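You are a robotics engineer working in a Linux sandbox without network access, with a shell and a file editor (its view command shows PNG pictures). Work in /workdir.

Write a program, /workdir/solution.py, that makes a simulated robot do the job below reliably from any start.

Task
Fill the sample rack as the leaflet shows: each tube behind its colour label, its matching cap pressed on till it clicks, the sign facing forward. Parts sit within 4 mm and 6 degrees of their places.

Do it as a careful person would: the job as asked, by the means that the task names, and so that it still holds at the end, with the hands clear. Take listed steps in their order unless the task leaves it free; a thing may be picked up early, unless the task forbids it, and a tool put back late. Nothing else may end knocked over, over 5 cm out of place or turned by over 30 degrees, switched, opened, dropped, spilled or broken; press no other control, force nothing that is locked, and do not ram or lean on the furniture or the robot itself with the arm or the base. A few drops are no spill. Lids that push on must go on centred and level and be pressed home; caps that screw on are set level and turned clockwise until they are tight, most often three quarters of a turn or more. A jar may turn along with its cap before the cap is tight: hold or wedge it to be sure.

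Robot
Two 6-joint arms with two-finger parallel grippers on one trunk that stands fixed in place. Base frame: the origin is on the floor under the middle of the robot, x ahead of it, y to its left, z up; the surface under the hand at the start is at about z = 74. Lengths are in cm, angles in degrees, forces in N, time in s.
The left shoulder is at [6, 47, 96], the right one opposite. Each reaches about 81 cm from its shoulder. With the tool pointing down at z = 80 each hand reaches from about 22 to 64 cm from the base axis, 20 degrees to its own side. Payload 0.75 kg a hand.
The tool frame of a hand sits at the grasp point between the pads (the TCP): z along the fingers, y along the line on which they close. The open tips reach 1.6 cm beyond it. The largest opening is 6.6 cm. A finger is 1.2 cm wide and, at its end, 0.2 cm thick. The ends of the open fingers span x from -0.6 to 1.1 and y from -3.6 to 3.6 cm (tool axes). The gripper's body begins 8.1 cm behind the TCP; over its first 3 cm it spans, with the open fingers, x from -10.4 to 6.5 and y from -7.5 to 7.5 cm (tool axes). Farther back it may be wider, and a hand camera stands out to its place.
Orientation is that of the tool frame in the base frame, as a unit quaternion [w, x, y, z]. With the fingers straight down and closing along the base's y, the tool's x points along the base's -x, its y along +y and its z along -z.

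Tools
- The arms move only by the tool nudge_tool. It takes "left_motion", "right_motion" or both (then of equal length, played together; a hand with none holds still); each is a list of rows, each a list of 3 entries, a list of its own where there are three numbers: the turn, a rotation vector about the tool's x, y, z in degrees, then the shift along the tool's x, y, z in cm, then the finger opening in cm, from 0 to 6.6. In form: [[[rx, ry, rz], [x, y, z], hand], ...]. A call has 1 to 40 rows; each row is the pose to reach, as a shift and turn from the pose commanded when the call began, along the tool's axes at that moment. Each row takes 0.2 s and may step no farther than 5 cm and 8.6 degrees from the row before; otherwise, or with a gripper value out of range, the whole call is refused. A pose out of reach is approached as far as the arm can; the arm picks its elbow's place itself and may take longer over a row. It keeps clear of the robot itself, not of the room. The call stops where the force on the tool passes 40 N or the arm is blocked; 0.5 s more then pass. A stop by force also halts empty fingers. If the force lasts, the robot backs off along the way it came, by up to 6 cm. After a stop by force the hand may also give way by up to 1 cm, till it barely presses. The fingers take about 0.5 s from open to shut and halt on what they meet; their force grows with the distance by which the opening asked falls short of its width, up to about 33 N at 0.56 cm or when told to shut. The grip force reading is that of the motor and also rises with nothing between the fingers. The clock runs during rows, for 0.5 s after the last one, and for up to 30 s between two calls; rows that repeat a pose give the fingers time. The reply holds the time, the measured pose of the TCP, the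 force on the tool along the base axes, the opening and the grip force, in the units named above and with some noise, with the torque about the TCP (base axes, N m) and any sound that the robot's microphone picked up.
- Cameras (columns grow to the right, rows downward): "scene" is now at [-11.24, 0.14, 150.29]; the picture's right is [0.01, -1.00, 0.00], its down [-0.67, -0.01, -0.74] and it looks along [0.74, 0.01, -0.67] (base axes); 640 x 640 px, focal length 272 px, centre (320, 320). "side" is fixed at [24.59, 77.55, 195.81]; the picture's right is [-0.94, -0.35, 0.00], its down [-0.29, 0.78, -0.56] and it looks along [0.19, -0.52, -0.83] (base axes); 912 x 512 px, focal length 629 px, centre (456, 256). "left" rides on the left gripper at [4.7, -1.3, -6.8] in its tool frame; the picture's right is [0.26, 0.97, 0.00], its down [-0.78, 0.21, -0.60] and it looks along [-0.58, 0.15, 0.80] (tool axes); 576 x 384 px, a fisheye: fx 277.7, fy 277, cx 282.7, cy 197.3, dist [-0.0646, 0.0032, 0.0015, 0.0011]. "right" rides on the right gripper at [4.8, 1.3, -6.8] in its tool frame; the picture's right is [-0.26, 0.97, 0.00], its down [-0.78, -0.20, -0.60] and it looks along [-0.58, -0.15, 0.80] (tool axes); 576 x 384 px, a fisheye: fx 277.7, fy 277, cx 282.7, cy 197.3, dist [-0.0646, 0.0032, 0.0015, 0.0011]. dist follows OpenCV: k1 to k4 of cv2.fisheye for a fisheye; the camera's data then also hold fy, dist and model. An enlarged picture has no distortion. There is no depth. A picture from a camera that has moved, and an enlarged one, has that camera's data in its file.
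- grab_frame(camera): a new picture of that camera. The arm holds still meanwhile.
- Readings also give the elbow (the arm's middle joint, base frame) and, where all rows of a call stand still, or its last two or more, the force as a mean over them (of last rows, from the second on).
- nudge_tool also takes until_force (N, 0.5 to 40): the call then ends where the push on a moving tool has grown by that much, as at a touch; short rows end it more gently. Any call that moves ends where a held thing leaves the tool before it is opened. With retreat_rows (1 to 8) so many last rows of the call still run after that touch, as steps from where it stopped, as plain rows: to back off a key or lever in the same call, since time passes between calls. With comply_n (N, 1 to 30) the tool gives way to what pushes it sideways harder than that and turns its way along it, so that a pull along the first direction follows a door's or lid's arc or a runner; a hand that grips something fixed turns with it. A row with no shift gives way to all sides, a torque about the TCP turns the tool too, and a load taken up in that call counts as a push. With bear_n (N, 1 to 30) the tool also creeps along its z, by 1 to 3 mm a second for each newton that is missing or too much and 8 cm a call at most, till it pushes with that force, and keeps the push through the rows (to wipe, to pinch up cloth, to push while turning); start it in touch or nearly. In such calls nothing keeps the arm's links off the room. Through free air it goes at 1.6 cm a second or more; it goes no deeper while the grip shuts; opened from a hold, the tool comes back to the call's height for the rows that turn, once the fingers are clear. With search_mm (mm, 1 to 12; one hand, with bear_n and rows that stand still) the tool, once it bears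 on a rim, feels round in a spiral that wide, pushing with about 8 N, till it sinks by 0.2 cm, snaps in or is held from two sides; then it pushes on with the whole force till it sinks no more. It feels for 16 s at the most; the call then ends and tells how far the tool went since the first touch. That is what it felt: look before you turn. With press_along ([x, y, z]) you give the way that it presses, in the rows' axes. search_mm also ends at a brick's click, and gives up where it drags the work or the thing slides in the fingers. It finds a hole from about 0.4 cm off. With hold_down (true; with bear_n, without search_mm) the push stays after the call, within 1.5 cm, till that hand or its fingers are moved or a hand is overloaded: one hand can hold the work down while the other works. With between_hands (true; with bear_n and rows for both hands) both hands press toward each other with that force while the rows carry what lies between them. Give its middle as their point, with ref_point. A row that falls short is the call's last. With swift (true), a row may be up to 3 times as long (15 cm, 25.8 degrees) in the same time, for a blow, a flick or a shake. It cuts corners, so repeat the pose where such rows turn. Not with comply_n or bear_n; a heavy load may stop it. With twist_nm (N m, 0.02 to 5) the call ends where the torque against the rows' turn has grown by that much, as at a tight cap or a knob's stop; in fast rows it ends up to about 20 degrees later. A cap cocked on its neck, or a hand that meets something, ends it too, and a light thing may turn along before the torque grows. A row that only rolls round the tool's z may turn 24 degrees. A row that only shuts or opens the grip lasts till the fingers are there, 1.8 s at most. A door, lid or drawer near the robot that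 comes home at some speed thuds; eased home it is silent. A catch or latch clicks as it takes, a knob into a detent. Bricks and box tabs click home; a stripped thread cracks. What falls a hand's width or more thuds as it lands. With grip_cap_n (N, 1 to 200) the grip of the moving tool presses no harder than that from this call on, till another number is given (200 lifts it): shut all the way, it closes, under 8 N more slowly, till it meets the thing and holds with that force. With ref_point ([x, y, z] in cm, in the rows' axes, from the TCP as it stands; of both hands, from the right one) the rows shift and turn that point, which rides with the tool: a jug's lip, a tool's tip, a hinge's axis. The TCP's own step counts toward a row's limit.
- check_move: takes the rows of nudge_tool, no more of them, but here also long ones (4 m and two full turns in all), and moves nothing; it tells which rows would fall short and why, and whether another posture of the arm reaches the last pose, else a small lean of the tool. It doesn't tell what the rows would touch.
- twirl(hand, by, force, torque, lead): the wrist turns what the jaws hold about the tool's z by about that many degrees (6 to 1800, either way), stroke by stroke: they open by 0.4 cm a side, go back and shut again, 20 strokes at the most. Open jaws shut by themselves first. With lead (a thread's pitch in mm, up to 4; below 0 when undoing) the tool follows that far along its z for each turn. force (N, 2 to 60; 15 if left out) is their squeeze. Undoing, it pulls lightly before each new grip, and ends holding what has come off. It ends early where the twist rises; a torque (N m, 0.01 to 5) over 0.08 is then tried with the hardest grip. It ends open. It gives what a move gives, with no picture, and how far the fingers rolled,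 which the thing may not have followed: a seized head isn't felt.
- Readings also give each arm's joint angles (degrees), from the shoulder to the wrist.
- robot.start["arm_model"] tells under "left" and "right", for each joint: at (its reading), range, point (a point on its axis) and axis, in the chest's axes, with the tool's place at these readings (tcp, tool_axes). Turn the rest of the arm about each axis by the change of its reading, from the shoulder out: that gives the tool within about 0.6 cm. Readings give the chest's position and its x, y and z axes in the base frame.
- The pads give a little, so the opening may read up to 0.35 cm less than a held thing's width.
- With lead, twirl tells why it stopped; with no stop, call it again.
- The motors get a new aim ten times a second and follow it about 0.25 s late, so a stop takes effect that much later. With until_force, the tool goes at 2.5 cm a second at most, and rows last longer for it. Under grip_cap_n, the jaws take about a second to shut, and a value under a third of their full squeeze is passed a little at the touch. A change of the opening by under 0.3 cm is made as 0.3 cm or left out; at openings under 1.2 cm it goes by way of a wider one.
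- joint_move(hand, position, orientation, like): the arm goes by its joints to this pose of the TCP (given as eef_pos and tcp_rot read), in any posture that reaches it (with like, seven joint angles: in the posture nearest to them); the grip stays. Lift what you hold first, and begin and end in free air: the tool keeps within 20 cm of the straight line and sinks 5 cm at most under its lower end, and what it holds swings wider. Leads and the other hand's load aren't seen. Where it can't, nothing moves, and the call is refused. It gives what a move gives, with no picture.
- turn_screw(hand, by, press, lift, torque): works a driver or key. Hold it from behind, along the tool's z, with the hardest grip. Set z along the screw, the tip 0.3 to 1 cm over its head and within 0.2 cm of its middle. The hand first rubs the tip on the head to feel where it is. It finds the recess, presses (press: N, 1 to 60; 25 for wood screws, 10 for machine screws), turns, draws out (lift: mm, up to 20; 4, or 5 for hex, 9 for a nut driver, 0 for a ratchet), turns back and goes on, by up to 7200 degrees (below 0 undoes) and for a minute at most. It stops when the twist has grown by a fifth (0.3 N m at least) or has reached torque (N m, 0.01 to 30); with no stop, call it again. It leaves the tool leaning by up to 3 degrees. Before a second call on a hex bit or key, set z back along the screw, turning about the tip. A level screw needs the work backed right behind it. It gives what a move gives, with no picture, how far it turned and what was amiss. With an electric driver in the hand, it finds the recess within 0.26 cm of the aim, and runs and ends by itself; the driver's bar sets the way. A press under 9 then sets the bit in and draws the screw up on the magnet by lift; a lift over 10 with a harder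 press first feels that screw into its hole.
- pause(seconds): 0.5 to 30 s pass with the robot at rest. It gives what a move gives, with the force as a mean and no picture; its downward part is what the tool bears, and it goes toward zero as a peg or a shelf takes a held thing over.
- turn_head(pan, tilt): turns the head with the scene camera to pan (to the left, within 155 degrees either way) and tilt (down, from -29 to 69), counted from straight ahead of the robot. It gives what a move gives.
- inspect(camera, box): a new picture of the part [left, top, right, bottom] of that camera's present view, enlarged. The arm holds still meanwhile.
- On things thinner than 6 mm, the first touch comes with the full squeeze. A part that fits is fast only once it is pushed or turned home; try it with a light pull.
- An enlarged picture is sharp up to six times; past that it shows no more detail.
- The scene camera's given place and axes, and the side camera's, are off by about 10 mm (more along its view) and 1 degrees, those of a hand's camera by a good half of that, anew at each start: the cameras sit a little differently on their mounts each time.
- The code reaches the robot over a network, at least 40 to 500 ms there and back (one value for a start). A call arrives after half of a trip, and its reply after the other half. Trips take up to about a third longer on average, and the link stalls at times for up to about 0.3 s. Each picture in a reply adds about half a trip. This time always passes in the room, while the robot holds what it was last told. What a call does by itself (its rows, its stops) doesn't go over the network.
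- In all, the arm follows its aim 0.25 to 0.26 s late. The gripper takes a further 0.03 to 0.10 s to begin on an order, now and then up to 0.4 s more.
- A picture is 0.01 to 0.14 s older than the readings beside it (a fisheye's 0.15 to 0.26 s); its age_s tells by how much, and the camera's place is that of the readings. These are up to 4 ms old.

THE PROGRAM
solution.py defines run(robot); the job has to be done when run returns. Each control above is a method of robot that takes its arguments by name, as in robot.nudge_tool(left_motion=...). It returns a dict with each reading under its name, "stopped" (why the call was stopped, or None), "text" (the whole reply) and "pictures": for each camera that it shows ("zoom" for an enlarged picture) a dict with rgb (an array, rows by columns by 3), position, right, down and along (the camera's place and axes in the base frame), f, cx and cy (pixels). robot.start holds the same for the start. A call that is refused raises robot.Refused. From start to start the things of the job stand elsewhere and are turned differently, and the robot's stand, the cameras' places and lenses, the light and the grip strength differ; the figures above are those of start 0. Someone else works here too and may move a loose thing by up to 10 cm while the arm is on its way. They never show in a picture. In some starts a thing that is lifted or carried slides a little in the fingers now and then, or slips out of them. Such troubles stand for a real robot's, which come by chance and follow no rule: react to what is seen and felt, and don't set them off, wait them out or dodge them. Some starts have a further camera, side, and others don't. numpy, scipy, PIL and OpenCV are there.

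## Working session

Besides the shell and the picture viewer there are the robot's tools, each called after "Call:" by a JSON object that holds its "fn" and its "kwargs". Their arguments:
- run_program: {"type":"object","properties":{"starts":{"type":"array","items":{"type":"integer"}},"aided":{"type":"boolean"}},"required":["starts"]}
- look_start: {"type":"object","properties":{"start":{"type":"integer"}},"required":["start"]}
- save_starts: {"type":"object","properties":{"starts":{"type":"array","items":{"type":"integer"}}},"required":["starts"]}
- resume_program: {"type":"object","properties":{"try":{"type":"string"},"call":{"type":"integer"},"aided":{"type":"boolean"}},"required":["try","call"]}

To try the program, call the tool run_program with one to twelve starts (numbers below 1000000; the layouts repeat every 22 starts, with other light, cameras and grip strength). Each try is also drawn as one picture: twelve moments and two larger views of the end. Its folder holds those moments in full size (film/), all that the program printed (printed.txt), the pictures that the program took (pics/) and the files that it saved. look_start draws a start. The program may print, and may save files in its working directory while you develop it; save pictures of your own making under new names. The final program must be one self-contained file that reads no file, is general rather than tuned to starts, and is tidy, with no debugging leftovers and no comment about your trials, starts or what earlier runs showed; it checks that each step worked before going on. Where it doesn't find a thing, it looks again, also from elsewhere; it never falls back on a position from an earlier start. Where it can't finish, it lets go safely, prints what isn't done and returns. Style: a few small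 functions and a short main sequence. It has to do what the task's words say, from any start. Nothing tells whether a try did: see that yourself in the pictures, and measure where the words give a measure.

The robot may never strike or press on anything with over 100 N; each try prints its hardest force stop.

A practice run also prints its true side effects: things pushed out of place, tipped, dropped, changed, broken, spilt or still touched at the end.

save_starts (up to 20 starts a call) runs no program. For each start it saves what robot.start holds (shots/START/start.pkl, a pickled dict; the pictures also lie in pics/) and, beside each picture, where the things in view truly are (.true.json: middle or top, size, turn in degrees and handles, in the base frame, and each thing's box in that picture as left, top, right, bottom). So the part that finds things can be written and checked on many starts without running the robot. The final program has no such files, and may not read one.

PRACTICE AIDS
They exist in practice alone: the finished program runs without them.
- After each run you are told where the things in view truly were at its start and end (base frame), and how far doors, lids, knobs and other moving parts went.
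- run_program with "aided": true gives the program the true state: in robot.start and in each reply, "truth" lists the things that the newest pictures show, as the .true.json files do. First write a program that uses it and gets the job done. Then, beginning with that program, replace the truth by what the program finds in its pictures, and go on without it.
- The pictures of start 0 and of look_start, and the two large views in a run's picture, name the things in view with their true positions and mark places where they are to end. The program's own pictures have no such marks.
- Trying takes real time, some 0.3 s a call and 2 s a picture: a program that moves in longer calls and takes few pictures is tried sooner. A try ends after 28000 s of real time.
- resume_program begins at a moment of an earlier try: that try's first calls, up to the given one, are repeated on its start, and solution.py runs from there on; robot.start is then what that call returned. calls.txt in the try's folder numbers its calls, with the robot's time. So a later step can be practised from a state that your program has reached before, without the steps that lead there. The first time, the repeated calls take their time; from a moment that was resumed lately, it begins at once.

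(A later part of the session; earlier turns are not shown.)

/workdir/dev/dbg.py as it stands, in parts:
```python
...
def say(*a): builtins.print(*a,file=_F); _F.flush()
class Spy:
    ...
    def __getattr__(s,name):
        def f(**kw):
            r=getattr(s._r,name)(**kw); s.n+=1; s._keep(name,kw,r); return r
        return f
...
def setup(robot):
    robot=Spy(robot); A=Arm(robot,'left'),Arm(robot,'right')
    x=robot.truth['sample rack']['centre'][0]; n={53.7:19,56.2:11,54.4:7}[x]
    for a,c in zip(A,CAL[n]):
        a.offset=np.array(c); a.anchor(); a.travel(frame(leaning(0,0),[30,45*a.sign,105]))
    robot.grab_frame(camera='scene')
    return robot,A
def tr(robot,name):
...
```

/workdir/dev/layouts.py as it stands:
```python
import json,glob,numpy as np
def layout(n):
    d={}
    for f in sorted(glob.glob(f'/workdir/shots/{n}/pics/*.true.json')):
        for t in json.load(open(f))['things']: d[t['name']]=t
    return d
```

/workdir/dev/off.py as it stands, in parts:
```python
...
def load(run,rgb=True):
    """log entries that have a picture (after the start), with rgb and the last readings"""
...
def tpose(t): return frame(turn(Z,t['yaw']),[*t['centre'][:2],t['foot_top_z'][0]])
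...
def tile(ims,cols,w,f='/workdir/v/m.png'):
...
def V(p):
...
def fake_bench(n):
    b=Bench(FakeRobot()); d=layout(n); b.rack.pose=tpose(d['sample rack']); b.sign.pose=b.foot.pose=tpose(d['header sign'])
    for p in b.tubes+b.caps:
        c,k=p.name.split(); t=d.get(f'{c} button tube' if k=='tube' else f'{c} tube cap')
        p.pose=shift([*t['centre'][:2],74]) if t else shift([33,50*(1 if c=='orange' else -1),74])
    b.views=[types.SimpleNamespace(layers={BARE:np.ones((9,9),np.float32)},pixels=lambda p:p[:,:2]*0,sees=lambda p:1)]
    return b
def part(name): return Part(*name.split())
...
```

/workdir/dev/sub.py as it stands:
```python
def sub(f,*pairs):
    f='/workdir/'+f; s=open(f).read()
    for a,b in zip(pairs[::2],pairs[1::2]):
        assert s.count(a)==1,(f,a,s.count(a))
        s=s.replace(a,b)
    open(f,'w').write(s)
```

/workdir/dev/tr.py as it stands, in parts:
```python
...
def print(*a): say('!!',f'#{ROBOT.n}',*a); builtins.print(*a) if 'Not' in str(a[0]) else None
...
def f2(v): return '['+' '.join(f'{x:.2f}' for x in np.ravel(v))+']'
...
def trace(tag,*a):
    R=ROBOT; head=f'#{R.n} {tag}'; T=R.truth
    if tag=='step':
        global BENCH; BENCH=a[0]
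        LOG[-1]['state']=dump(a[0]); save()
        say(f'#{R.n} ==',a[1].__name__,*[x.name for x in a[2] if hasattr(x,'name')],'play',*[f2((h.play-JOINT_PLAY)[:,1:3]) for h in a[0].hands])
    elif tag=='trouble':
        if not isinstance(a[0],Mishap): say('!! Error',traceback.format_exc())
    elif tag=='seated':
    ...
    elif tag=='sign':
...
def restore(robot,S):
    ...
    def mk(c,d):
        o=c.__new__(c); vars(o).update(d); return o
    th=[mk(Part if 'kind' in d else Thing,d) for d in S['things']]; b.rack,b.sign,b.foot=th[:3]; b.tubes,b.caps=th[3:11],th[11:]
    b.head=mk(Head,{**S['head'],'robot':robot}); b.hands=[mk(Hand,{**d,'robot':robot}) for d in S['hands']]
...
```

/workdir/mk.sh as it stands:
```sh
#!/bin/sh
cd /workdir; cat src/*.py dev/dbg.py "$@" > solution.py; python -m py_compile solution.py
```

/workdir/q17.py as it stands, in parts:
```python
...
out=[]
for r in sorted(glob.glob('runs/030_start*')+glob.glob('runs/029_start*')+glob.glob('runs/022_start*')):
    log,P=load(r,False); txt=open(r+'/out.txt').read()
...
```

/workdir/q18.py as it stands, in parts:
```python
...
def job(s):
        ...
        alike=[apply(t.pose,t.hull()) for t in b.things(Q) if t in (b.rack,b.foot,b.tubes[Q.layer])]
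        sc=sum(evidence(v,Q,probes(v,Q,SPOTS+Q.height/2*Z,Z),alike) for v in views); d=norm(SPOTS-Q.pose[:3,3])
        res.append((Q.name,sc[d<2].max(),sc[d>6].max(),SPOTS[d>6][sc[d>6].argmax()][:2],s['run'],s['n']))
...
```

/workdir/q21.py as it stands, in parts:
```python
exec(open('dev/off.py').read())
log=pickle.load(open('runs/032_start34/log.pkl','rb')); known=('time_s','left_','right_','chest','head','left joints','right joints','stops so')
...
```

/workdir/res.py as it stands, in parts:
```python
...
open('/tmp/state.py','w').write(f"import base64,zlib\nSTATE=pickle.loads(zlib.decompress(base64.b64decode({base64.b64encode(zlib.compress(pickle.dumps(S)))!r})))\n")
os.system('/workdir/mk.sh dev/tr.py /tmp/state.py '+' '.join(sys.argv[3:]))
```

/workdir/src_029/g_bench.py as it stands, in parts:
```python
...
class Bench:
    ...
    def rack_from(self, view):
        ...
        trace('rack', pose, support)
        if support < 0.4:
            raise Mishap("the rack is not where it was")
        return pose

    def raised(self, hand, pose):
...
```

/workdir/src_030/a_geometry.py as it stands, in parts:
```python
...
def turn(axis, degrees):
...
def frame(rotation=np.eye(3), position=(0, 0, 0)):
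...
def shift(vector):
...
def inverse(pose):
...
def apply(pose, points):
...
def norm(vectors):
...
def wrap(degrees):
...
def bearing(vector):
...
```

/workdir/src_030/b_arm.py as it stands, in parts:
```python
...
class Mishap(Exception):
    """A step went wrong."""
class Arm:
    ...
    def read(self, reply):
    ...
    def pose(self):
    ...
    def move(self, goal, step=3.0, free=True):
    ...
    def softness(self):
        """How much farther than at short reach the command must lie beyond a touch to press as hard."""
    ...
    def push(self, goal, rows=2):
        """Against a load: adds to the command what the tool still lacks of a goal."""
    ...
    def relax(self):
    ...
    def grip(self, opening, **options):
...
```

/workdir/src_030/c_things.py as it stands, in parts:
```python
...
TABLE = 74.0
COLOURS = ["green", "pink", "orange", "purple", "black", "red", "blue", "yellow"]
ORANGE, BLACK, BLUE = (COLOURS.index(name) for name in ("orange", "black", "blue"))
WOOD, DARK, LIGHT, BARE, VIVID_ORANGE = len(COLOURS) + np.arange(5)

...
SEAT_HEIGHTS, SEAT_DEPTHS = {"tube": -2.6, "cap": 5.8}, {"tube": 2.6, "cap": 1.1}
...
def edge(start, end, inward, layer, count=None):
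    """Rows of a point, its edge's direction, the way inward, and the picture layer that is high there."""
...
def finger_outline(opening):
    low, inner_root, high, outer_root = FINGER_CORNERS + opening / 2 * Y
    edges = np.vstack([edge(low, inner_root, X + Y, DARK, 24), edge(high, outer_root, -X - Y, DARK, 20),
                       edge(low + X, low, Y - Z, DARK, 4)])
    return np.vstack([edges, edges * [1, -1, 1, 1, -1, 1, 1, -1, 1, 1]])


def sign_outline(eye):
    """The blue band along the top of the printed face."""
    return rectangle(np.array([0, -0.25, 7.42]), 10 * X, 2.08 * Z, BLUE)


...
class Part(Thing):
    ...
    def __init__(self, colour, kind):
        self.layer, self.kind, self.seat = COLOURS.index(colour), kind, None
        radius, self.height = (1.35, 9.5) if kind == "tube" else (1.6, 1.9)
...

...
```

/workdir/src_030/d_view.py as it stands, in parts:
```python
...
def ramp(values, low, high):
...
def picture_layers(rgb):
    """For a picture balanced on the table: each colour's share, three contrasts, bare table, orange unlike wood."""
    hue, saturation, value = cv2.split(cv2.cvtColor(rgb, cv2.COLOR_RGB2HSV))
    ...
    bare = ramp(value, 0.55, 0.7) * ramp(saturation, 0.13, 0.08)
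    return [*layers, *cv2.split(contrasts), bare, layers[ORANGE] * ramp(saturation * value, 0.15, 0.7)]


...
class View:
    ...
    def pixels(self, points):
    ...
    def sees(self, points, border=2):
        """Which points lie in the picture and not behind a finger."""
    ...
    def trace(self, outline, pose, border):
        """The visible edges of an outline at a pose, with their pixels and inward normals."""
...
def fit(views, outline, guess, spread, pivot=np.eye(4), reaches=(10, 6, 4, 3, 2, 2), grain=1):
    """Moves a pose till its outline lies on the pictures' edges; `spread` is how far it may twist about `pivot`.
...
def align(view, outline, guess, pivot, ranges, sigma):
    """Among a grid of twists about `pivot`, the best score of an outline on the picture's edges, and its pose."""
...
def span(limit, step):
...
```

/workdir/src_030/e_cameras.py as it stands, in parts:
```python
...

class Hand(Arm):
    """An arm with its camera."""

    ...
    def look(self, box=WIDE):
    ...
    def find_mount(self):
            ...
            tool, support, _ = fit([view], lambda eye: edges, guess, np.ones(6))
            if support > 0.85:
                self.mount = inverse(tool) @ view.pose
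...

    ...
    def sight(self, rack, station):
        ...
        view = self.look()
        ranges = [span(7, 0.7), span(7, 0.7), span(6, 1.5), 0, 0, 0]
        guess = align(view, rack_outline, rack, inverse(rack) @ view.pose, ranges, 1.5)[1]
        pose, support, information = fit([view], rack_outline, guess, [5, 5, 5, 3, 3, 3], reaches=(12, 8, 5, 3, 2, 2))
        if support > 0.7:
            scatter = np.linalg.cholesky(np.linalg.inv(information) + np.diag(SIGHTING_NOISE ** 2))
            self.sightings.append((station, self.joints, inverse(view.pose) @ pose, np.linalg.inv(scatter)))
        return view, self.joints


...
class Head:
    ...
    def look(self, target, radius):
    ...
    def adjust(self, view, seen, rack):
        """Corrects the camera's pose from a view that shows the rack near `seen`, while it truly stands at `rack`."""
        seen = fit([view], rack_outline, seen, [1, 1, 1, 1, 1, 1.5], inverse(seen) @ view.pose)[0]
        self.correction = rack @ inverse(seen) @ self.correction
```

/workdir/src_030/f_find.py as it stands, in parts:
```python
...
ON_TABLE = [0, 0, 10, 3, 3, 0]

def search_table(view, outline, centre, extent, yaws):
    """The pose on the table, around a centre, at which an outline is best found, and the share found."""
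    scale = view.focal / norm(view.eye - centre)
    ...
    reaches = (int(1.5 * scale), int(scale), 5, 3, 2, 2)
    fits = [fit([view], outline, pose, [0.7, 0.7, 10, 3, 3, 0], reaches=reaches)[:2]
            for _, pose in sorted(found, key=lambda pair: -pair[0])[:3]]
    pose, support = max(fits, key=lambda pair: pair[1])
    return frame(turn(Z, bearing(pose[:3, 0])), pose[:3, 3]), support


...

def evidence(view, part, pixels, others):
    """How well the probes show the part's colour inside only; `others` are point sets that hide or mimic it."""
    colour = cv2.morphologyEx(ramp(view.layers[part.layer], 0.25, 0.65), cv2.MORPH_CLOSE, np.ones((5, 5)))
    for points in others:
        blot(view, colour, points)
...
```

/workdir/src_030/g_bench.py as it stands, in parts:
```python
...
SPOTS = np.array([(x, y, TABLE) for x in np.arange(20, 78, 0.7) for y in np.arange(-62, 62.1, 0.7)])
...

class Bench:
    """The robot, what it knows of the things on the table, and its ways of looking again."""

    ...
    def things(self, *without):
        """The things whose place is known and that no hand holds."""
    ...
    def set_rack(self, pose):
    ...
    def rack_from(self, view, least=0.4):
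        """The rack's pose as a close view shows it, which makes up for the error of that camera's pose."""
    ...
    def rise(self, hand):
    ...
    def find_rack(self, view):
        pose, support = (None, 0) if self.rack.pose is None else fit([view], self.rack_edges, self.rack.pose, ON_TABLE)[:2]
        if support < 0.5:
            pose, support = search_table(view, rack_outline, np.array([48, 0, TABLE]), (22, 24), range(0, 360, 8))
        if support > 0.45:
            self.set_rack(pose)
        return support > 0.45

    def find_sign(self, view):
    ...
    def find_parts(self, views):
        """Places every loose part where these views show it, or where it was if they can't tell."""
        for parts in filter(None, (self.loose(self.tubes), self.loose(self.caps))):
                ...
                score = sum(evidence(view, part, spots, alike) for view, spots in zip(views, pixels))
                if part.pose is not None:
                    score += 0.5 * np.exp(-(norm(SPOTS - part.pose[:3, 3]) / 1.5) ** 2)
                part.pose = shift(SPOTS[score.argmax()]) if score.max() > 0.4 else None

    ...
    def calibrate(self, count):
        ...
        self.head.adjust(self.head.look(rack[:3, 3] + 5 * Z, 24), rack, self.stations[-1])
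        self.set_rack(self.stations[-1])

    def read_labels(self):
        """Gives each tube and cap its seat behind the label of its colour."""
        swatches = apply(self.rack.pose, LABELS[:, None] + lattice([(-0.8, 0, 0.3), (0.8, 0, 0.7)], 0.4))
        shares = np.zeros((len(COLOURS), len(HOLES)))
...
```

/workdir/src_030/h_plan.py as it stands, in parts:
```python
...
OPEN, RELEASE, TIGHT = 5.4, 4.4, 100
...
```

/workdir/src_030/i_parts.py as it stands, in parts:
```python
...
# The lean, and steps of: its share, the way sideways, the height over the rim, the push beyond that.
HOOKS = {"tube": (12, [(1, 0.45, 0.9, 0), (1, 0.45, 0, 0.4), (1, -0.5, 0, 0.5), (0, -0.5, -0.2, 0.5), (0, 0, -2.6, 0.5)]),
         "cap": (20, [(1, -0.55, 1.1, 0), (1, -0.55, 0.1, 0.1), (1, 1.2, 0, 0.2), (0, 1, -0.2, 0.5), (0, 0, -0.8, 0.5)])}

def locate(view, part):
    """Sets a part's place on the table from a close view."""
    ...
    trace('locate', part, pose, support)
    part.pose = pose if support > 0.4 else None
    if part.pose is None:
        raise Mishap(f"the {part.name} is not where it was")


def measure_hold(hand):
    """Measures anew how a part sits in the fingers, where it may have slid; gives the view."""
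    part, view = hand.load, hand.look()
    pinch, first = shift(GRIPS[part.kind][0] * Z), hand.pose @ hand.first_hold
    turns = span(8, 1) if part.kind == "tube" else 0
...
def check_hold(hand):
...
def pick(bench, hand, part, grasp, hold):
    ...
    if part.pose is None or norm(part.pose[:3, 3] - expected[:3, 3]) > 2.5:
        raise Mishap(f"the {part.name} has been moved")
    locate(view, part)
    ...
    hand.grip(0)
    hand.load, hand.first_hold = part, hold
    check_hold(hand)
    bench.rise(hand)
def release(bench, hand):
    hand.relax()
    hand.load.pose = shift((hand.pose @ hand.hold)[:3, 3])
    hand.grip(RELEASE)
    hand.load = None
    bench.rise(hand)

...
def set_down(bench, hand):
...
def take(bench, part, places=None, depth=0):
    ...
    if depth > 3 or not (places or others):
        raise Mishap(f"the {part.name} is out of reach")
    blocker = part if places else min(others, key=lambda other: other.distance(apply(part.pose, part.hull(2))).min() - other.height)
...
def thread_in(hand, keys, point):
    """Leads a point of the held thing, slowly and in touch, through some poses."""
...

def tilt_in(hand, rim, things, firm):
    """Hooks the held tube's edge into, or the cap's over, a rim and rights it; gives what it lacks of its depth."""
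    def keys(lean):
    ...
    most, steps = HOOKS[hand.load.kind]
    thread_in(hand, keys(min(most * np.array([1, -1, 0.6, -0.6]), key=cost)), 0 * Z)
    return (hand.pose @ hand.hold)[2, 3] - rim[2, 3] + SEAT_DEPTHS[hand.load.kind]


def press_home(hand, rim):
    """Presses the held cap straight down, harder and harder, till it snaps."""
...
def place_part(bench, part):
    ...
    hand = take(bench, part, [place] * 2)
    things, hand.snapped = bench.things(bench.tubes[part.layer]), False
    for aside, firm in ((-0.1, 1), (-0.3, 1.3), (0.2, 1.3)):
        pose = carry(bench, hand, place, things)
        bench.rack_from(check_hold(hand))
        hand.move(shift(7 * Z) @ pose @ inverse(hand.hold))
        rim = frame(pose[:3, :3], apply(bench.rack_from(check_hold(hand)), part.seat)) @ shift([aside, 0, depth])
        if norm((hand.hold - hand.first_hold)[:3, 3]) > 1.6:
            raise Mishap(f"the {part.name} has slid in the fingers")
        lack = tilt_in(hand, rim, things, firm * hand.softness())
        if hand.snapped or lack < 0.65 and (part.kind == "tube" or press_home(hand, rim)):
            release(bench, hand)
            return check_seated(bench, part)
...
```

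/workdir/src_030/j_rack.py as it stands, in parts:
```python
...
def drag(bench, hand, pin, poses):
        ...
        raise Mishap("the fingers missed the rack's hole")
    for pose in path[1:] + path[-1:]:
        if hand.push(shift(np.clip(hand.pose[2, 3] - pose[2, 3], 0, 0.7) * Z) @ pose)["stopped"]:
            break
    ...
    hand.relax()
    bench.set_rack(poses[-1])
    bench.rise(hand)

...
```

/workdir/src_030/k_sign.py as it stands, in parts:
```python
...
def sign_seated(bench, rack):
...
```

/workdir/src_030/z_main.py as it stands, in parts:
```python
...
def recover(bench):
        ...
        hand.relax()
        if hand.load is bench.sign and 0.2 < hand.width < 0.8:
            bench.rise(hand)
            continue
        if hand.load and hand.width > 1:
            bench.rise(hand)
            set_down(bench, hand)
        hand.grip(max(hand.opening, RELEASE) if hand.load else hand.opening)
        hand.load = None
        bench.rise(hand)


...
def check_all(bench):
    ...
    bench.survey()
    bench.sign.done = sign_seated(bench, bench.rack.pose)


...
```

```bash
cd /workdir && rm -f runs/035_start34/log.pkl && du -sh runs | tail -1; df -h . | tail -1; python - <<'E'
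import sys; sys.path.insert(0,'dev')
from sub import sub
# tube insertion: check before the deep push
sub('src/i_parts.py',"(0, -0.5, -0.2, 0.5), (0, 0, -2.6, 0.5)]),","(0, -0.5, -0.2, 0.5), (0, 0, -0.8, 0.5)]),",
'''def tilt_in(hand, rim, things, firm):
    """Hooks the held tube's edge into, or the cap's over, a rim and rights it; gives what it lacks of its depth."""''',
'''def sunk(hand, rim):
    return rim[2, 3] - (hand.pose @ hand.hold)[2, 3]


def tilt_in(hand, rim, things, firm):
    """Hooks the held tube's edge into, or the cap's over, a rim and rights it; tells whether it has entered."""''',
'''    thread_in(hand, keys(min(most * np.array([1, -1, 0.6, -0.6]), key=cost)), 0 * Z)
    return (hand.pose @ hand.hold)[2, 3] - rim[2, 3] + SEAT_DEPTHS[hand.load.kind]
''','''    thread_in(hand, keys(min(most * np.array([1, -1, 0.8, -0.8, 0.6, -0.6]), key=cost)), 0 * Z)
    return hand.snapped or sunk(hand, rim) > 0.45


def slide_home(hand, rim):
    """Lowers the held tube to the bottom of its hole."""
    depth = SEAT_DEPTHS["tube"]
    hand.move(shift(-(depth + 0.4 * hand.softness()) * Z) @ rim @ inverse(hand.hold), 0.25, free=False)
    trace('press', hand, rim)
    return sunk(hand, rim) > depth - 0.8
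''',
"((-0.1, 1), (-0.3, 1.3), (0.2, 1.3))","((-0.05, 1), (0.3, 1.2), (-0.35, 1.2), (0.1, 1.4))",
'''        lack = tilt_in(hand, rim, things, firm * hand.softness())
        if hand.snapped or lack < 0.65 and (part.kind == "tube" or press_home(hand, rim)):
''','''        if tilt_in(hand, rim, things, firm * hand.softness()) and finish(hand, rim):
''',
'''    things, hand.snapped = bench.things(bench.tubes[part.layer]), False
''','''    things, hand.snapped = bench.things(bench.tubes[part.layer]), False
    finish = slide_home if part.kind == "tube" else press_home
''')
# layers
sub('src/c_things.py',"WOOD, DARK, LIGHT, BARE, VIVID_ORANGE = len(COLOURS) + np.arange(5)","WOOD, DARK, LIGHT, BARE, VIVID_ORANGE, DIM, BLUISH = len(COLOURS) + np.arange(7)",
'''ORANGE, BLACK, BLUE = (COLOURS.index(name) for name in ("orange", "black", "blue"))''','''ORANGE, BLACK = COLOURS.index("orange"), COLOURS.index("black")''',
'''    edges = np.vstack([edge(low, inner_root, X + Y, DARK, 24), edge(high, outer_root, -X - Y, DARK, 20),
                       edge(low + X, low, Y - Z, DARK, 4)])''','''    edges = np.vstack([edge(low, inner_root, X + Y, DIM, 24), edge(high, outer_root, -X - Y, DIM, 20),
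                       edge(low + X, low, Y - Z, DIM, 4)])''',"2.08 * Z, BLUE)","2.08 * Z, BLUISH)")
sub('src/d_view.py','''    """For a picture balanced on the table: each colour's share, three contrasts, bare table, orange unlike wood."""''',
'''    """For a picture balanced on the table: the share of each of the COLOURS, then the layers from WOOD to BLUISH."""''',
'''    return [*layers, *cv2.split(contrasts), bare, layers[ORANGE] * ramp(saturation * value, 0.15, 0.7)]''',
'''    vivid = layers[ORANGE] * ramp(saturation * value, 0.15, 0.7)
    bluish = ramp(abs(wrap(hue + 125)), 63, 45) * ramp(saturation, 0, 0.3)
    return [*layers, *cv2.split(contrasts), bare, vivid, ramp(value, 0.75, 0.35), bluish]''')
sub('src/e_cameras.py',"if support > 0.85:","if support > 0.9:")
E
cat > q22.py <<'E'
exec(open('dev/off.py').read())
import re
# sign supports with the old and the new layer
new=sign_outline
def old(eye):
    e=new(eye); e[:,9]=6; return e
for r in sorted(glob.glob('runs/030_start*')+glob.glob('runs/029_start*')):
    log,P=load(r,False); out=[]
    for p in P:
        if p['note'] and p['note'][0]=='sign':
            v=V(p); g=p['note'][1]; t=p['truth']['header sign']
            if p['camera']=='scene':
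                a,b=[fit([v],o,align(v,o,g,shift(8*Z),[0,span(16,2),0,span(2.4,.3),0,span(2.1,.3)],3)[1],[0,5,0,1,0,1],shift(8*Z)) for o in(old,new)]
            else: a,b=[fit([v],o,g,[.3,.5,3,1,1,.3]) for o in(old,new)]
            out.append('%s %.2f>%.2f %.2f'%(p['camera'][0],a[1],b[1],norm((a[0]-b[0])[:3,3])))
    print(r[9:],*out,sep=' | ')
E
python q22.py
```

```text
4.0G	runs
/dev/vda        252G  5.7G   76G   7% /
start23 | l 0.98>1.00 0.25 | s 0.73>0.73 0.03 | l 0.26>0.61 0.05 | s 0.70>0.83 0.04 | s 0.73>0.79 0.04
start24 | l 0.87>0.97 0.26 | s 0.70>0.68 0.05 | l 0.24>0.40 0.14 | s 0.73>0.84 0.04 | s 0.74>0.85 0.02
start25 | l 0.96>1.00 0.08 | s 0.76>0.80 0.04 | l 0.17>0.26 0.03 | s 0.61>0.77 0.06 | s 0.61>0.76 0.06
start26 | l 1.00>1.00 0.09 | s 0.79>0.88 0.05 | l 0.17>0.29 0.08 | s 0.44>0.65 0.02 | s 0.44>0.72 0.14
start28 | l 1.00>1.00 0.13 | s 0.79>0.80 0.03 | l 0.14>0.48 0.08 | s 0.70>0.83 0.04 | s 0.78>0.88 0.01
start30 | l 0.88>0.91 0.19 | s 0.72>0.72 0.03 | l 0.18>0.39 0.02 | s 0.71>0.80 0.05 | s 0.67>0.82 0.03
start31 | l 1.00>1.00 0.16 | s 0.85>0.70 0.01 | l 0.07>0.11 0.00 | s 0.70>0.78 0.02 | s 0.71>0.84 0.02
start32
start27 | l 0.53>0.67 0.37 | s 0.68>0.71 0.05 | l 0.16>0.28 0.16 | s 0.52>0.73 0.17 | s 0.49>0.55 0.03
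start33 | l 0.97>0.99 0.28 | s 0.78>0.78 0.04 | l 0.15>0.63 0.17 | s 0.72>0.85 0.03 | s 0.77>0.88 0.01 | s 0.80>1.00 0.01
start34
start35 | l 0.86>0.94 0.20 | s 0.71>0.73 0.04 | l 0.05>0.14 0.02 | s 0.68>0.84 0.05 | s 0.66>0.82 0.11 | s 0.84>1.00 0.02
start36
start37
start38 | l 0.98>0.91 0.12 | s 0.80>0.80 0.02 | l 0.16>0.67 0.20 | s 0.71>0.85 0.03 | s 0.68>0.85 0.09 | s 0.74>1.00 0.06
start39 | l 1.00>1.00 0.07 | s 0.78>0.78 0.03 | l 0.24>0.64 0.03 | s 0.77>0.82 0.03 | s 0.77>0.80 0.02 | s 0.84>0.96 0.01
start40 | l 1.00>1.00 0.19 | s 0.76>0.87 0.06 | l 0.22>0.44 0.06 | s 0.63>0.82 0.04 | s 0.63>0.84 0.03 | s 0.51>0.95 0.05
start41 | l 1.00>1.00 0.14 | s 0.74>0.87 0.04 | l 0.17>0.35 0.21 | s 0.57>0.76 0.04 | s 0.62>0.74 0.04 | s 0.60>0.95 0.07
start42
start43 | l 0.91>1.00 0.40 | s 0.83>0.74 0.05 | l 0.12>0.28 0.02 | s 0.61>0.78 0.03 | s 0.63>0.82 0.03 | s 0.82>0.95 0.03
```

```bash
cd /workdir && python - <<'E'
import sys; sys.path.insert(0,'dev')
from sub import sub
sub('dev/dbg.py',"            r=getattr(s._r,name)(**kw); s.n+=1;","            if s.n>2200: raise SystemError('too many calls')\n            r=getattr(s._r,name)(**kw); s.n+=1;")
E
cat > q23.py <<'E'
exec(open('dev/off.py').read())
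from multiprocessing import Pool
def search(view, outline, centre, extent, yaws, spread):
    scale = view.focal / norm(view.eye - centre)
    ranges = [0, 0, 0, span(extent[0], 1.2), span(extent[1], 1.2), 0]
    found = [align(view, outline, frame(turn(Z, yaw), centre), frame(turn(Z, -yaw)), ranges, 0.6 * scale) for yaw in yaws]
    reaches = (int(1.5 * scale), int(scale), 5, 3, 2, 2); out=[]
    for sp in spread:
        fits = [fit([view], outline, pose, sp, reaches=reaches)[:2] for _, pose in sorted(found, key=lambda pair: -pair[0])[:3]]
        out.append(max(fits, key=lambda pair: pair[1])+(sorted(f[1] for f in fits),))
    return out
def job(r):
    log,P=load(r,False); p=[p for p in P if p['camera']=='scene' and p['view']][0]; v=V(p); K=tpose(p['truth']['sample rack'])
    o=search(v,rack_outline,np.array([48,0,TABLE]),(22,24),range(0,360,8),[[.7,.7,10,3,3,0],[1,1,10,3,3,2],[2,2,10,4,4,4]])
    return r[9:],*['| %.2f %s %.0f'%(s,(pose-K)[:3,3].round(1),wrap(bearing(pose[:3,0])-bearing(K[:3,0]))) for pose,s,_ in o]
for x in Pool(2).map(job,sorted(glob.glob('runs/030_start*')+glob.glob('runs/029_start*'))): print(*x)
E
timeout 500 python q23.py
```

```text
start23 | 0.59 [ 3.7 -0.8 -0. ] -2 | 1.00 [ 0.8 -1.   2.5] -1 | 1.00 [ 0.8 -1.   2.5] -1
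start24 | 0.44 [0.7 1.1 0. ] 1 | 0.99 [-1.2  0.5  1.7] 0 | 0.99 [-1.2  0.5  1.7] 0
start25 | 0.99 [-0.7  0.1  0. ] -0 | 0.99 [-0.8  0.1  0.1] -0 | 0.99 [-0.8  0.1  0.1] -0
start26 | 1.00 [1.7 1.3 0. ] -0 | 0.99 [1.4 1.2 0.2] -0 | 0.99 [1.4 1.2 0.2] -0
start28 | 0.86 [ 1.8 -1.3 -0. ] 0 | 0.97 [ 0.9 -1.1  0.7] 1 | 0.97 [ 0.9 -1.1  0.7] 1
start30 | 0.53 [-3.7 -1.6 -0. ] 1 | 0.99 [-2.7 -2.1 -1.3] -1 | 0.99 [-2.7 -2.1 -1.3] -1
start31 | 0.61 [ 2.4 -0.7  0. ] 1 | 0.95 [ 1.  -0.9  1.1] -0 | 0.95 [ 1.  -0.9  1.1] -0
start32 | 0.30 [3.5 1.4 0. ] -1 | 0.97 [0.1 1.3 3.1] 0 | 0.97 [0.1 1.3 3.1] 0
start27 | 0.75 [1.9 0.6 0. ] 1 | 0.97 [0.9 0.6 0.7] 0 | 0.97 [0.9 0.6 0.7] 0
start33 | 0.62 [-0.8 -0.5  0. ] 0 | 0.99 [-2.1 -0.7  1.1] -1 | 0.99 [-2.1 -0.7  1.1] -1
start34 | 0.96 [-0.8 -2.5 -0. ] -0 | 1.00 [-0.5 -2.6 -0.3] -1 | 1.00 [-0.5 -2.6 -0.3] -1
start35 | 1.00 [ 1.9  0.5 -0. ] -1 | 1.00 [1.7 0.4 0.2] -1 | 1.00 [1.8 0.4 0.2] -1
start36 | 0.96 [0.2 0.6 0. ] 1 | 0.97 [-0.1  0.6  0.3] 0 | 0.97 [-0.1  0.6  0.3] 0
start37 | 0.94 [ 0.   2.1 -0. ] 0 | 0.96 [ 0.4  2.2 -0.3] 1 | 0.96 [ 0.4  2.2 -0.3] 1
start38 | 0.74 [-0.5  0.2  0. ] 0 | 0.98 [ 0.9 -0.1 -1.5] 0 | 0.98 [ 0.9 -0.1 -1.5] 0
start39 | 0.41 [-3.4  1.   0. ] 1 | 0.98 [-1.2  0.3 -2.5] -1 | 0.98 [-1.2  0.3 -2.5] -1
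start40 | 0.35 [ 2.8 -3.3 -0. ] -3 | 0.94 [-0.2 -2.5  2.7] -2 | 0.94 [-0.2 -2.5  2.7] -2
start41 | 0.66 [1.2 1.  0. ] -0 | 0.99 [0.1 1.1 0.9] 1 | 0.99 [0.1 1.1 0.9] 1
start42 | 1.00 [-0.4  0.3  0. ] 0 | 1.00 [-0.5  0.3  0.2] 0 | 1.00 [-0.5  0.3  0.2] 0
start43 | 0.79 [2.5 0.4 0. ] -1 | 1.00 [1.7 0.1 0.7] -2 | 1.00 [1.7 0.1 0.7] -2
```

```bash
cd /workdir && python - <<'E'
import sys; sys.path.insert(0,'dev')
from sub import sub
sub('src/f_find.py','''def search_table(view, outline, centre, extent, yaws):
    """The pose on the table, around a centre, at which an outline is best found, and the share found."""''',
'''def search_table(view, outline, centre, extent, yaws, height_error=0):
    """The pose on the table, around a centre, at which an outline is best found, and the share found."""''',
"[0.7, 0.7, 10, 3, 3, 0], reaches=reaches)","[1, 1, 10, 3, 3, height_error], reaches=reaches)",
"pose[:3, 3]), support","[*pose[:2, 3], centre[2]]), support")
sub('src/g_bench.py','''        pose, support = (None, 0) if self.rack.pose is None else fit([view], self.rack_edges, self.rack.pose, ON_TABLE)[:2]
        if support < 0.5:
            pose, support = search_table(view, rack_outline, np.array([48, 0, TABLE]), (22, 24), range(0, 360, 8))
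        if support > 0.45:
            self.set_rack(pose)
        return support > 0.45
''','''        known = self.rack.pose is not None
        outline = self.rack_edges if known else rack_outline
        pose, support = fit([view], outline, self.rack.pose, ON_TABLE)[:2] if known else (None, 0)
        trace('track', support)
        if support < 0.7:
            found = search_table(view, outline, np.array([48, 0, TABLE]), (22, 24), range(0, 360, 8), 2)
            pose, support = found if found[1] > support + 0.1 else (pose, support)
            trace('search', found[1])
        if support > 0.5 and view.sees(pose[:3, 3]):
            self.set_rack(pose)
            return True
        return False
''','''        self.set_rack(self.stations[-1])
''','''        self.set_rack(self.stations[-1])
        trace('sightings', *[len(hand.sightings) for hand in self.hands])
        if min(len(hand.sightings) for hand in self.hands) < 6:
            raise Mishap("the hands have seen too little of the rack")
''')
sub('src/e_cameras.py','''        ranges = [span(7, 0.7), span(7, 0.7), span(6, 1.5), 0, 0, 0]
        guess = align(view, rack_outline, rack, inverse(rack) @ view.pose, ranges, 1.5)[1]
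        pose, support, information = fit([view], rack_outline, guess, [5, 5, 5, 3, 3, 3], reaches=(12, 8, 5, 3, 2, 2))
''','''        guess = swivel(view, rack, 9)
        pose, support, information = fit([view], rack_outline, guess, [5, 5, 5, 3, 3, 3], reaches=(12, 8, 5, 3, 2, 2))
''','''        return view, self.joints
''','','''class Hand(Arm):''','''def swivel(view, rack, degrees):
    """The rack's pose, turned about the camera by up to some degrees to where the view shows it."""
    turns = span(degrees, degrees / 13)
    return align(view, rack_outline, rack, inverse(rack) @ view.pose, [turns, turns, 2 * turns[9:18], 0, 0, 0], 1.5)[1]


class Hand(Arm):''','''        seen = fit([view], rack_outline, seen, [1, 1, 1, 1, 1, 1.5], inverse(seen) @ view.pose)[0]
''','''        seen = swivel(view, seen, 2.6)
        seen = fit([view], rack_outline, seen, [1, 1, 1, 1, 1, 1.5], inverse(seen) @ view.pose)[0]
''')
sub('src/j_rack.py','''    for pose in path[1:] + path[-1:]:
        if hand.push(''','''    for index in [*range(1, len(path)), -1]:
        pose = path[index]
        bench.set_rack(poses[index])
        if hand.push(''','''    bench.set_rack(poses[-1])
''','')
E
cat > q24.py <<'E'
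exec(open('dev/off.py').read())
S=pickle.load(open('surveys.pkl','rb')); ims=[]
for run,n in (('030_start37',None),):
    for s in [s for s in S if s['run']==run]:
        for p in s['pics']:
            v=V(p); t=s['truth']['black button tube']['centre']
            if v.sees(np.array(t)):
                im=np.uint8(np.clip(v.rgb[...,::-1]*190,0,255)); val=v.rgb.max(2); k=int(4.5*v.focal/norm(v.eye-t))|1
                ratio=val/cv2.morphologyEx(val,cv2.MORPH_CLOSE,np.ones((k,k))); g=lambda a:cv2.cvtColor(np.uint8(np.clip(a,0,1)*255),cv2.COLOR_GRAY2BGR)
                ims+=[im,g(ramp(v.layers[BLACK],.25,.65)),g(ramp(ratio,.6,.35)*ramp(cv2.cvtColor(v.rgb,cv2.COLOR_RGB2HSV)[...,1],.26,.16))]; print(s['n'],k,val[tuple(np.int32(v.pixels(np.array(t)))[::-1])])
tile(ims[-6:],3,480)
E
python q24.py
```

```text
58 41 0.34568766
99 41 0.34493175
134 41 0.35592523
```

View /workdir/v/m.png

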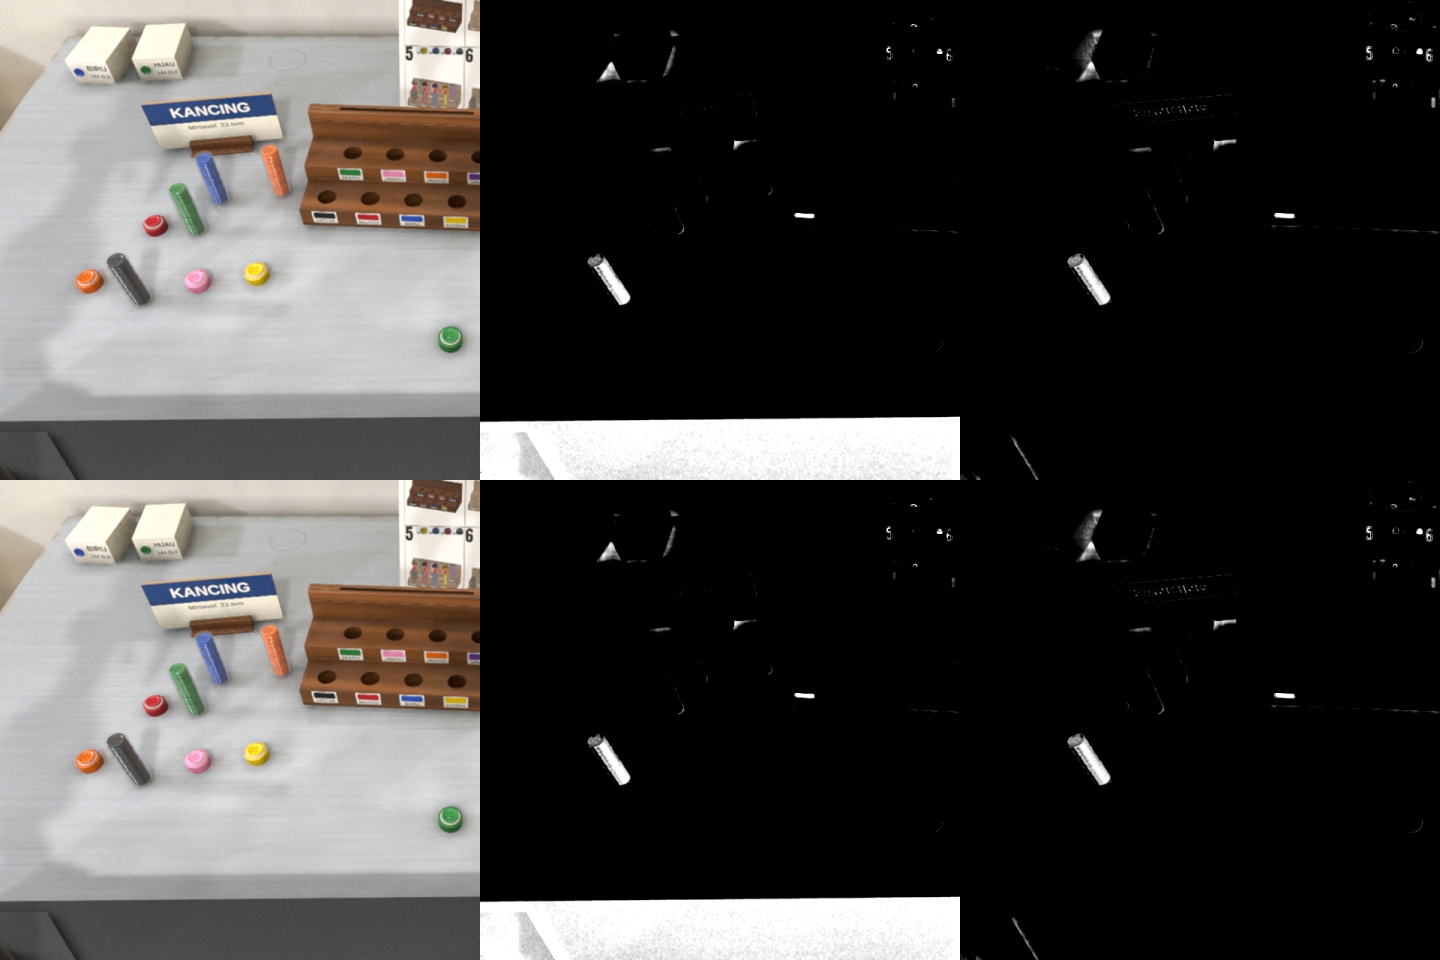

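```bash
cd /workdir && grep -n -m3 'survey.*black\|^!!' runs/030_start37/out.txt | cut -c1-200; python - <<'E'
exec(open('dev/off.py').read())
import re
txt=open('runs/030_start37/out.txt').read(); m=re.search(r'#(\d+) survey 3 .*black tube \[(\S+) (\S+)',txt); n=int(m[1]); ims=[]
log,P=load('030_start37',False)
for p in [p for p in P if n-1<=p['n']<=n]:
    v=V(p); t=p['truth']['black button tube']['centre']
    im=np.uint8(np.clip(v.rgb[...,::-1]*190,0,255)); val=v.rgb.max(2); k=41
    ratio=val/cv2.morphologyEx(val,cv2.MORPH_CLOSE,np.ones((k,k))); g=lambda a:cv2.cvtColor(np.uint8(np.clip(a,0,1)*255),cv2.COLOR_GRAY2BGR)
    cv2.circle(im,tuple(np.int32(v.pixels(np.array([float(m[2]),float(m[3]),78.8])))),25,(0,255,0))
    ims+=[im,g(ramp(v.layers[BLACK],.25,.65)),g(ramp(ratio,.6,.35)*ramp(cv2.cvtColor(v.rgb,cv2.COLOR_RGB2HSV)[...,1],.26,.16))]
tile(ims,3,480)
E
```

```text
3:#58 survey 3 rack [59.07 9.33] -92.9 true [58.90 8.90] -93 black tube [55.70 -6.70 74.00] true [39.2, 44.2, 78.8] tilt 0
8:#85 survey 3 rack [59.07 9.32] -92.9 true [58.90 8.90] -93 black tube [55.70 -6.70 74.00] true [39.2, 44.2, 78.8] tilt 0
9:!! #85 the black tube is out of reach
```

View /workdir/v/m.png

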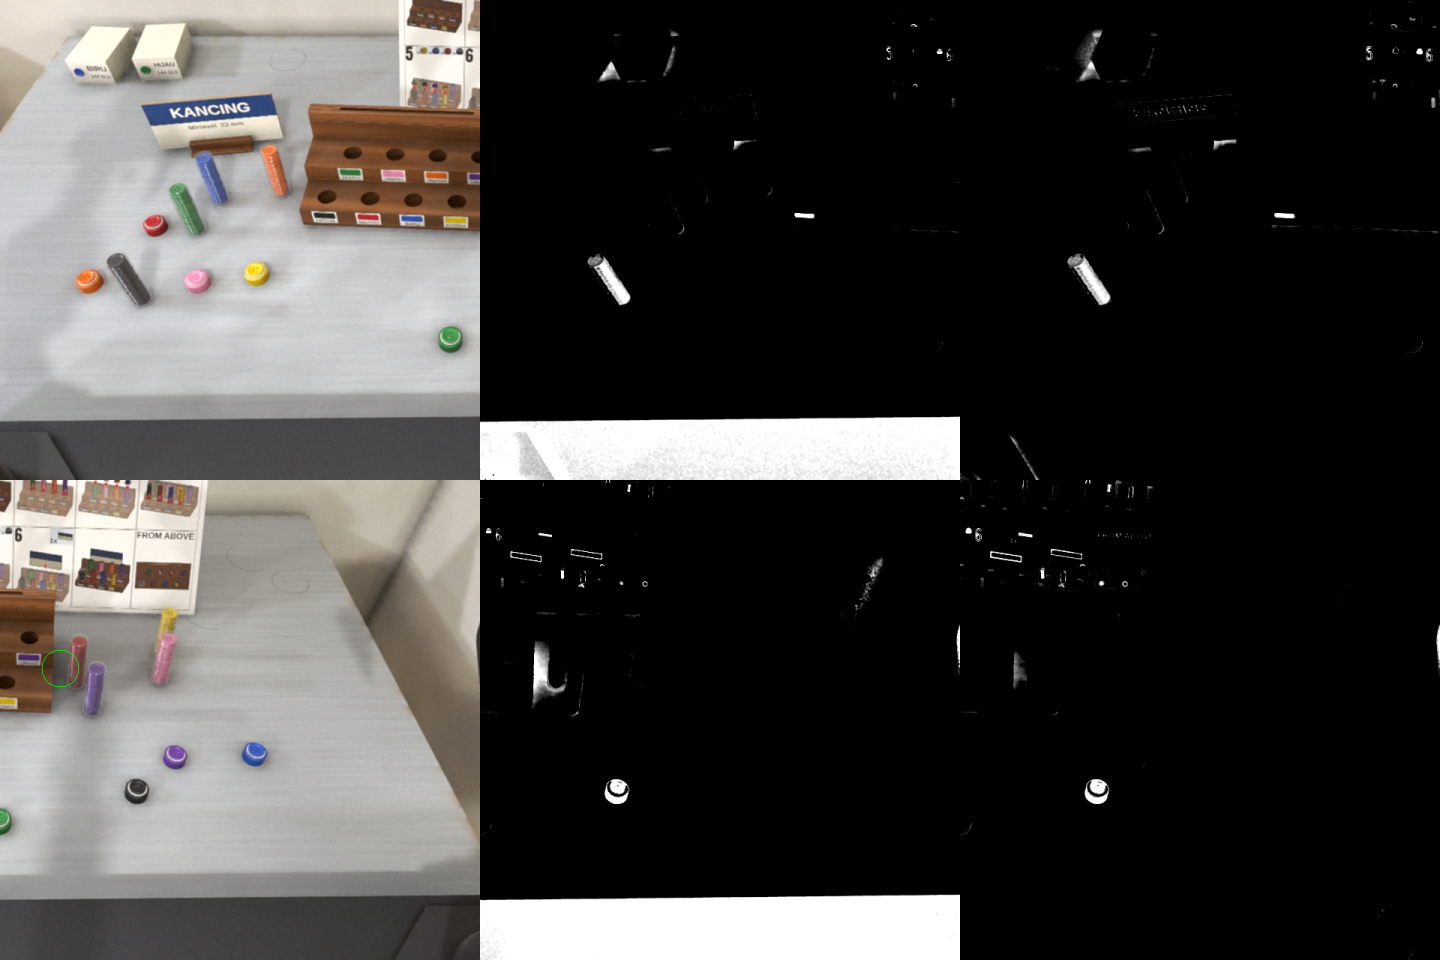

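```bash
cd /workdir && python - <<'E'
import sys; sys.path.insert(0,'dev')
from sub import sub
sub('src/f_find.py','''def evidence(view, part, pixels, others):
    """How well the probes show the part's colour inside only; `others` are point sets that hide or mimic it."""
    colour = cv2.morphologyEx(ramp(view.layers[part.layer], 0.25, 0.65), cv2.MORPH_CLOSE, np.ones((5, 5)))
''','''def closed(image, size):
    return cv2.morphologyEx(image, cv2.MORPH_CLOSE, np.ones((size, size)))


def evidence(view, part, pixels, others):
    """How well the probes show the part's colour inside only; `others` are point sets that hide or mimic it."""
    colour = ramp(view.layers[part.layer], 0.25, 0.65)
    if part.layer == BLACK:
        value = view.rgb.max(2)
        colour = np.minimum(colour, ramp(value / (closed(value, KK) + 1e-3), RA, RB))
    colour = closed(colour, 5)
''')
E
sed -i "s/^S=pickle/KK,RA,RB=eval(sys.argv[2]) if len(sys.argv)>2 else (0,0,0)\nS=pickle/; s/Pool(8)/Pool(2)/" q18.py
sed -i "s/d=norm(SPOTS-Q.pose\[:3,3\])/sc=sc-9*(b.rack.distance(SPOTS+Z)<0.8); d=norm(SPOTS-Q.pose[:3,3])/" q18.py
for p in 3,9,8 45,.6,.35 45,.62,.45 61,.62,.45; do echo $p; timeout 130 python q18.py black $p; done
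```

```text
3,9,8
black cap 88 true min 0.59 false max 0.71 | 0.59/0.51 [ 21. -53.] 42#57 | 0.83/0.71 [58. -7.] 37#99 | 0.82/0.70 [58. -7.] 37#134 | 0.83/0.71 [58. -7.] 37#58
black tube 88 true min 0.68 false max 0.74 | 0.68/0.74 [56. -7.] 37#134 | 0.69/0.74 [56. -7.] 37#58 | 0.70/0.71 [56. -7.] 37#99 | 0.86/0.62 [59. -1.] 23#128
45,.6,.35
black cap 88 true min 0.58 false max 0.47 | 0.80/0.42 [59. -7.] 37#58 | 0.79/0.40 [59. -7.] 37#134 | 0.80/0.39 [60. -7.] 37#99 | 0.81/0.36 [ 73. -44.] 35#128
black tube 88 true min 0.67 false max 0.40 | 0.67/0.26 [56. -7.] 37#134 | 0.69/0.26 [56. -7.] 37#99 | 0.69/0.24 [56. -7.] 37#58 | 0.87/0.40 [ 47. -15.] 24#375
45,.62,.45
black cap 88 true min 0.59 false max 0.66 | 0.83/0.66 [59. -7.] 37#58 | 0.82/0.64 [59. -7.] 37#134 | 0.83/0.63 [60. -7.] 37#99 | 0.71/0.29 [ 67. -41.] 40#261
black tube 88 true min 0.68 false max 0.48 | 0.68/0.48 [56. -7.] 37#134 | 0.70/0.47 [56. -7.] 37#99 | 0.69/0.44 [56. -7.] 37#58 | 0.92/0.40 [ 47. -15.] 24#375
61,.62,.45
black cap 88 true min 0.59 false max 0.66 | 0.82/0.66 [58. -7.] 37#134 | 0.83/0.66 [58. -7.] 37#99 | 0.83/0.62 [58. -7.] 37#58 | 0.71/0.30 [ 67. -41.] 40#261
black tube 88 true min 0.68 false max 0.56 | 0.68/0.56 [56. -7.] 37#134 | 0.70/0.55 [56. -7.] 37#99 | 0.69/0.52 [56. -7.] 37#58 | 0.92/0.40 [ 47. -15.] 24#375
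```

```bash
cd /workdir && python - <<'E'
import sys; sys.path.insert(0,'dev')
from sub import sub
sub('src/f_find.py',"closed(value, KK) + 1e-3), RA, RB))","closed(value, 45) + 1e-3), 0.6, 0.35))")
sub('src/c_things.py',"self.layer, self.kind, self.seat = COLOURS.index(colour), kind, None",
"self.layer, self.kind, self.seat, self.doubts = COLOURS.index(colour), kind, None, []")
sub('src/g_bench.py','''                if part.pose is not None:
                    score += 0.5 * np.exp(-(norm(SPOTS - part.pose[:3, 3]) / 1.5) ** 2)
''','''                score += nearness(part.pose) - sum(map(nearness, part.doubts))
''','''class Bench:''','''def nearness(pose):
    return 0 if pose is None else 0.5 * np.exp(-(norm(SPOTS - pose[:3, 3]) / 2) ** 2)


class Bench:''',
'''        """Places every loose part where these views show it, or where it was if they can't tell."""''',
'''        """Places every loose part where these views show it; its last place counts for, doubted ones against."""''')
sub('src/i_parts.py','''    part.pose = pose if support > 0.4 else None
    if part.pose is None:
        raise Mishap(f"the {part.name} is not where it was")
''','''    if support < 0.4:
        raise doubt(part, part.pose, "is not where it was")
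    part.pose = pose
''','''def locate(view, part):''','''def doubt(part, pose, why):
    """Notes that a part may not be at a pose after all; gives the mishap to raise."""
    part.doubts.append(pose)
    return Mishap(f"the {part.name} {why}")


def locate(view, part):''','''raise Mishap(f"the {part.name} has been moved")''','''raise doubt(part, expected, "has been moved")''',
'''raise Mishap(f"the {part.name} is out of reach")''','''raise doubt(part, part.pose, "is out of reach")''',
'''    hand.load, hand.first_hold = part, hold
''','''    hand.load, hand.first_hold, part.doubts = part, hold, []
''')
sub('src/k_sign.py','''            hand.relax()
            hand.grip(3)
            if sign_seated(bench, rack):
''','''            hand.relax()
            for opening in (0.9, 1.3, 3.6):
                hand.grip(opening)
            if sign_seated(bench, rack):
''')
sub('src/z_main.py','''        if hand.load is bench.sign and 0.2 < hand.width < 0.8:
            bench.rise(hand)
            continue
        if hand.load and hand.width > 1:
            bench.rise(hand)
            set_down(bench, hand)
        hand.grip(max(hand.opening, RELEASE) if hand.load else hand.opening)
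        hand.load = None
        bench.rise(hand)
''','''        if hand.load is bench.sign:
            hand.grip(0)
        if hand.load and hand.width < 0.2:
            hand.load = None
        if isinstance(hand.load, Part):
            bench.rise(hand)
            set_down(bench, hand)
        elif hand.load is None and hand.width > 0.2:
            hand.grip(max(hand.opening, RELEASE))
        bench.rise(hand)
''','''    bench.sign.done = sign_seated(bench, bench.rack.pose)
''','''    if not sign_seated(bench, bench.rack.pose):
        raise Mishap("the sign does not stand in its slot")
''')
E
sed -n '/^def recover/,/^def insist/p' src/z_main.py; sed -n '/^def check_hold/,/^def pick/p' src/i_parts.py
```

```text
def recover(bench):
    """Sets down a tube or cap that is still held, and lifts the hands clear."""
    for hand in bench.hands:
        hand.relax()
        if hand.load is bench.sign:
            hand.grip(0)
        if hand.load and hand.width < 0.2:
            hand.load = None
        if isinstance(hand.load, Part):
            bench.rise(hand)
            set_down(bench, hand)
        elif hand.load is None and hand.width > 0.2:
            hand.grip(max(hand.opening, RELEASE))
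        bench.rise(hand)


def insist(bench, step, *arguments):
def check_hold(hand):
    if abs(hand.width - 2 * hand.load.radius + 0.15) > 0.3:
        raise Mishap(f"the {hand.load.name} is not in the fingers")
    return measure_hold(hand)


def pick(bench, hand, part, grasp, hold):
```

```bash
cd /workdir && python - <<'E'
import sys; sys.path.insert(0,'dev')
from sub import sub
sub('src/i_parts.py','''def check_hold(hand):
    if abs(hand.width - 2 * hand.load.radius + 0.15) > 0.3:
        raise Mishap(f"the {hand.load.name} is not in the fingers")
    return measure_hold(hand)
''','''def check_grip(hand, part):
    if abs(hand.width - 2 * part.radius + 0.15) > 0.3:
        raise Mishap(f"the {part.name} is not in the fingers")
''','''    part, view = hand.load, hand.look()
''','''    check_grip(hand, hand.load)
    part, view = hand.load, hand.look()
''','''    hand.load, hand.first_hold, part.doubts = part, hold, []
    check_hold(hand)
''','''    check_grip(hand, part)
    hand.load, hand.hold, hand.first_hold, part.doubts = part, hold, hold, []
    measure_hold(hand)
''','bench.rack_from(check_hold(hand))\n        hand.move','bench.rack_from(measure_hold(hand))\n        hand.move','apply(bench.rack_from(check_hold(hand))','apply(bench.rack_from(measure_hold(hand))')
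sub('src/z_main.py',"        if hand.load and hand.width < 0.2:\n","        if hand.width < (2 if isinstance(hand.load, Part) else 0.2):\n")
sub('dev/tr.py',"    elif tag=='trouble':","    elif tag=='track':\n        if a[0]<.8: say(head,f2(a[0]))\n    elif tag=='trouble':")
sub('dev/tr.py',"th=[mk(Part if 'kind' in d else Thing,d)","th=[mk(Part if 'kind' in d else Thing,{'doubts':[],**d})")
E
./mk.sh dev/tr.py
```

```text
(no output)
```

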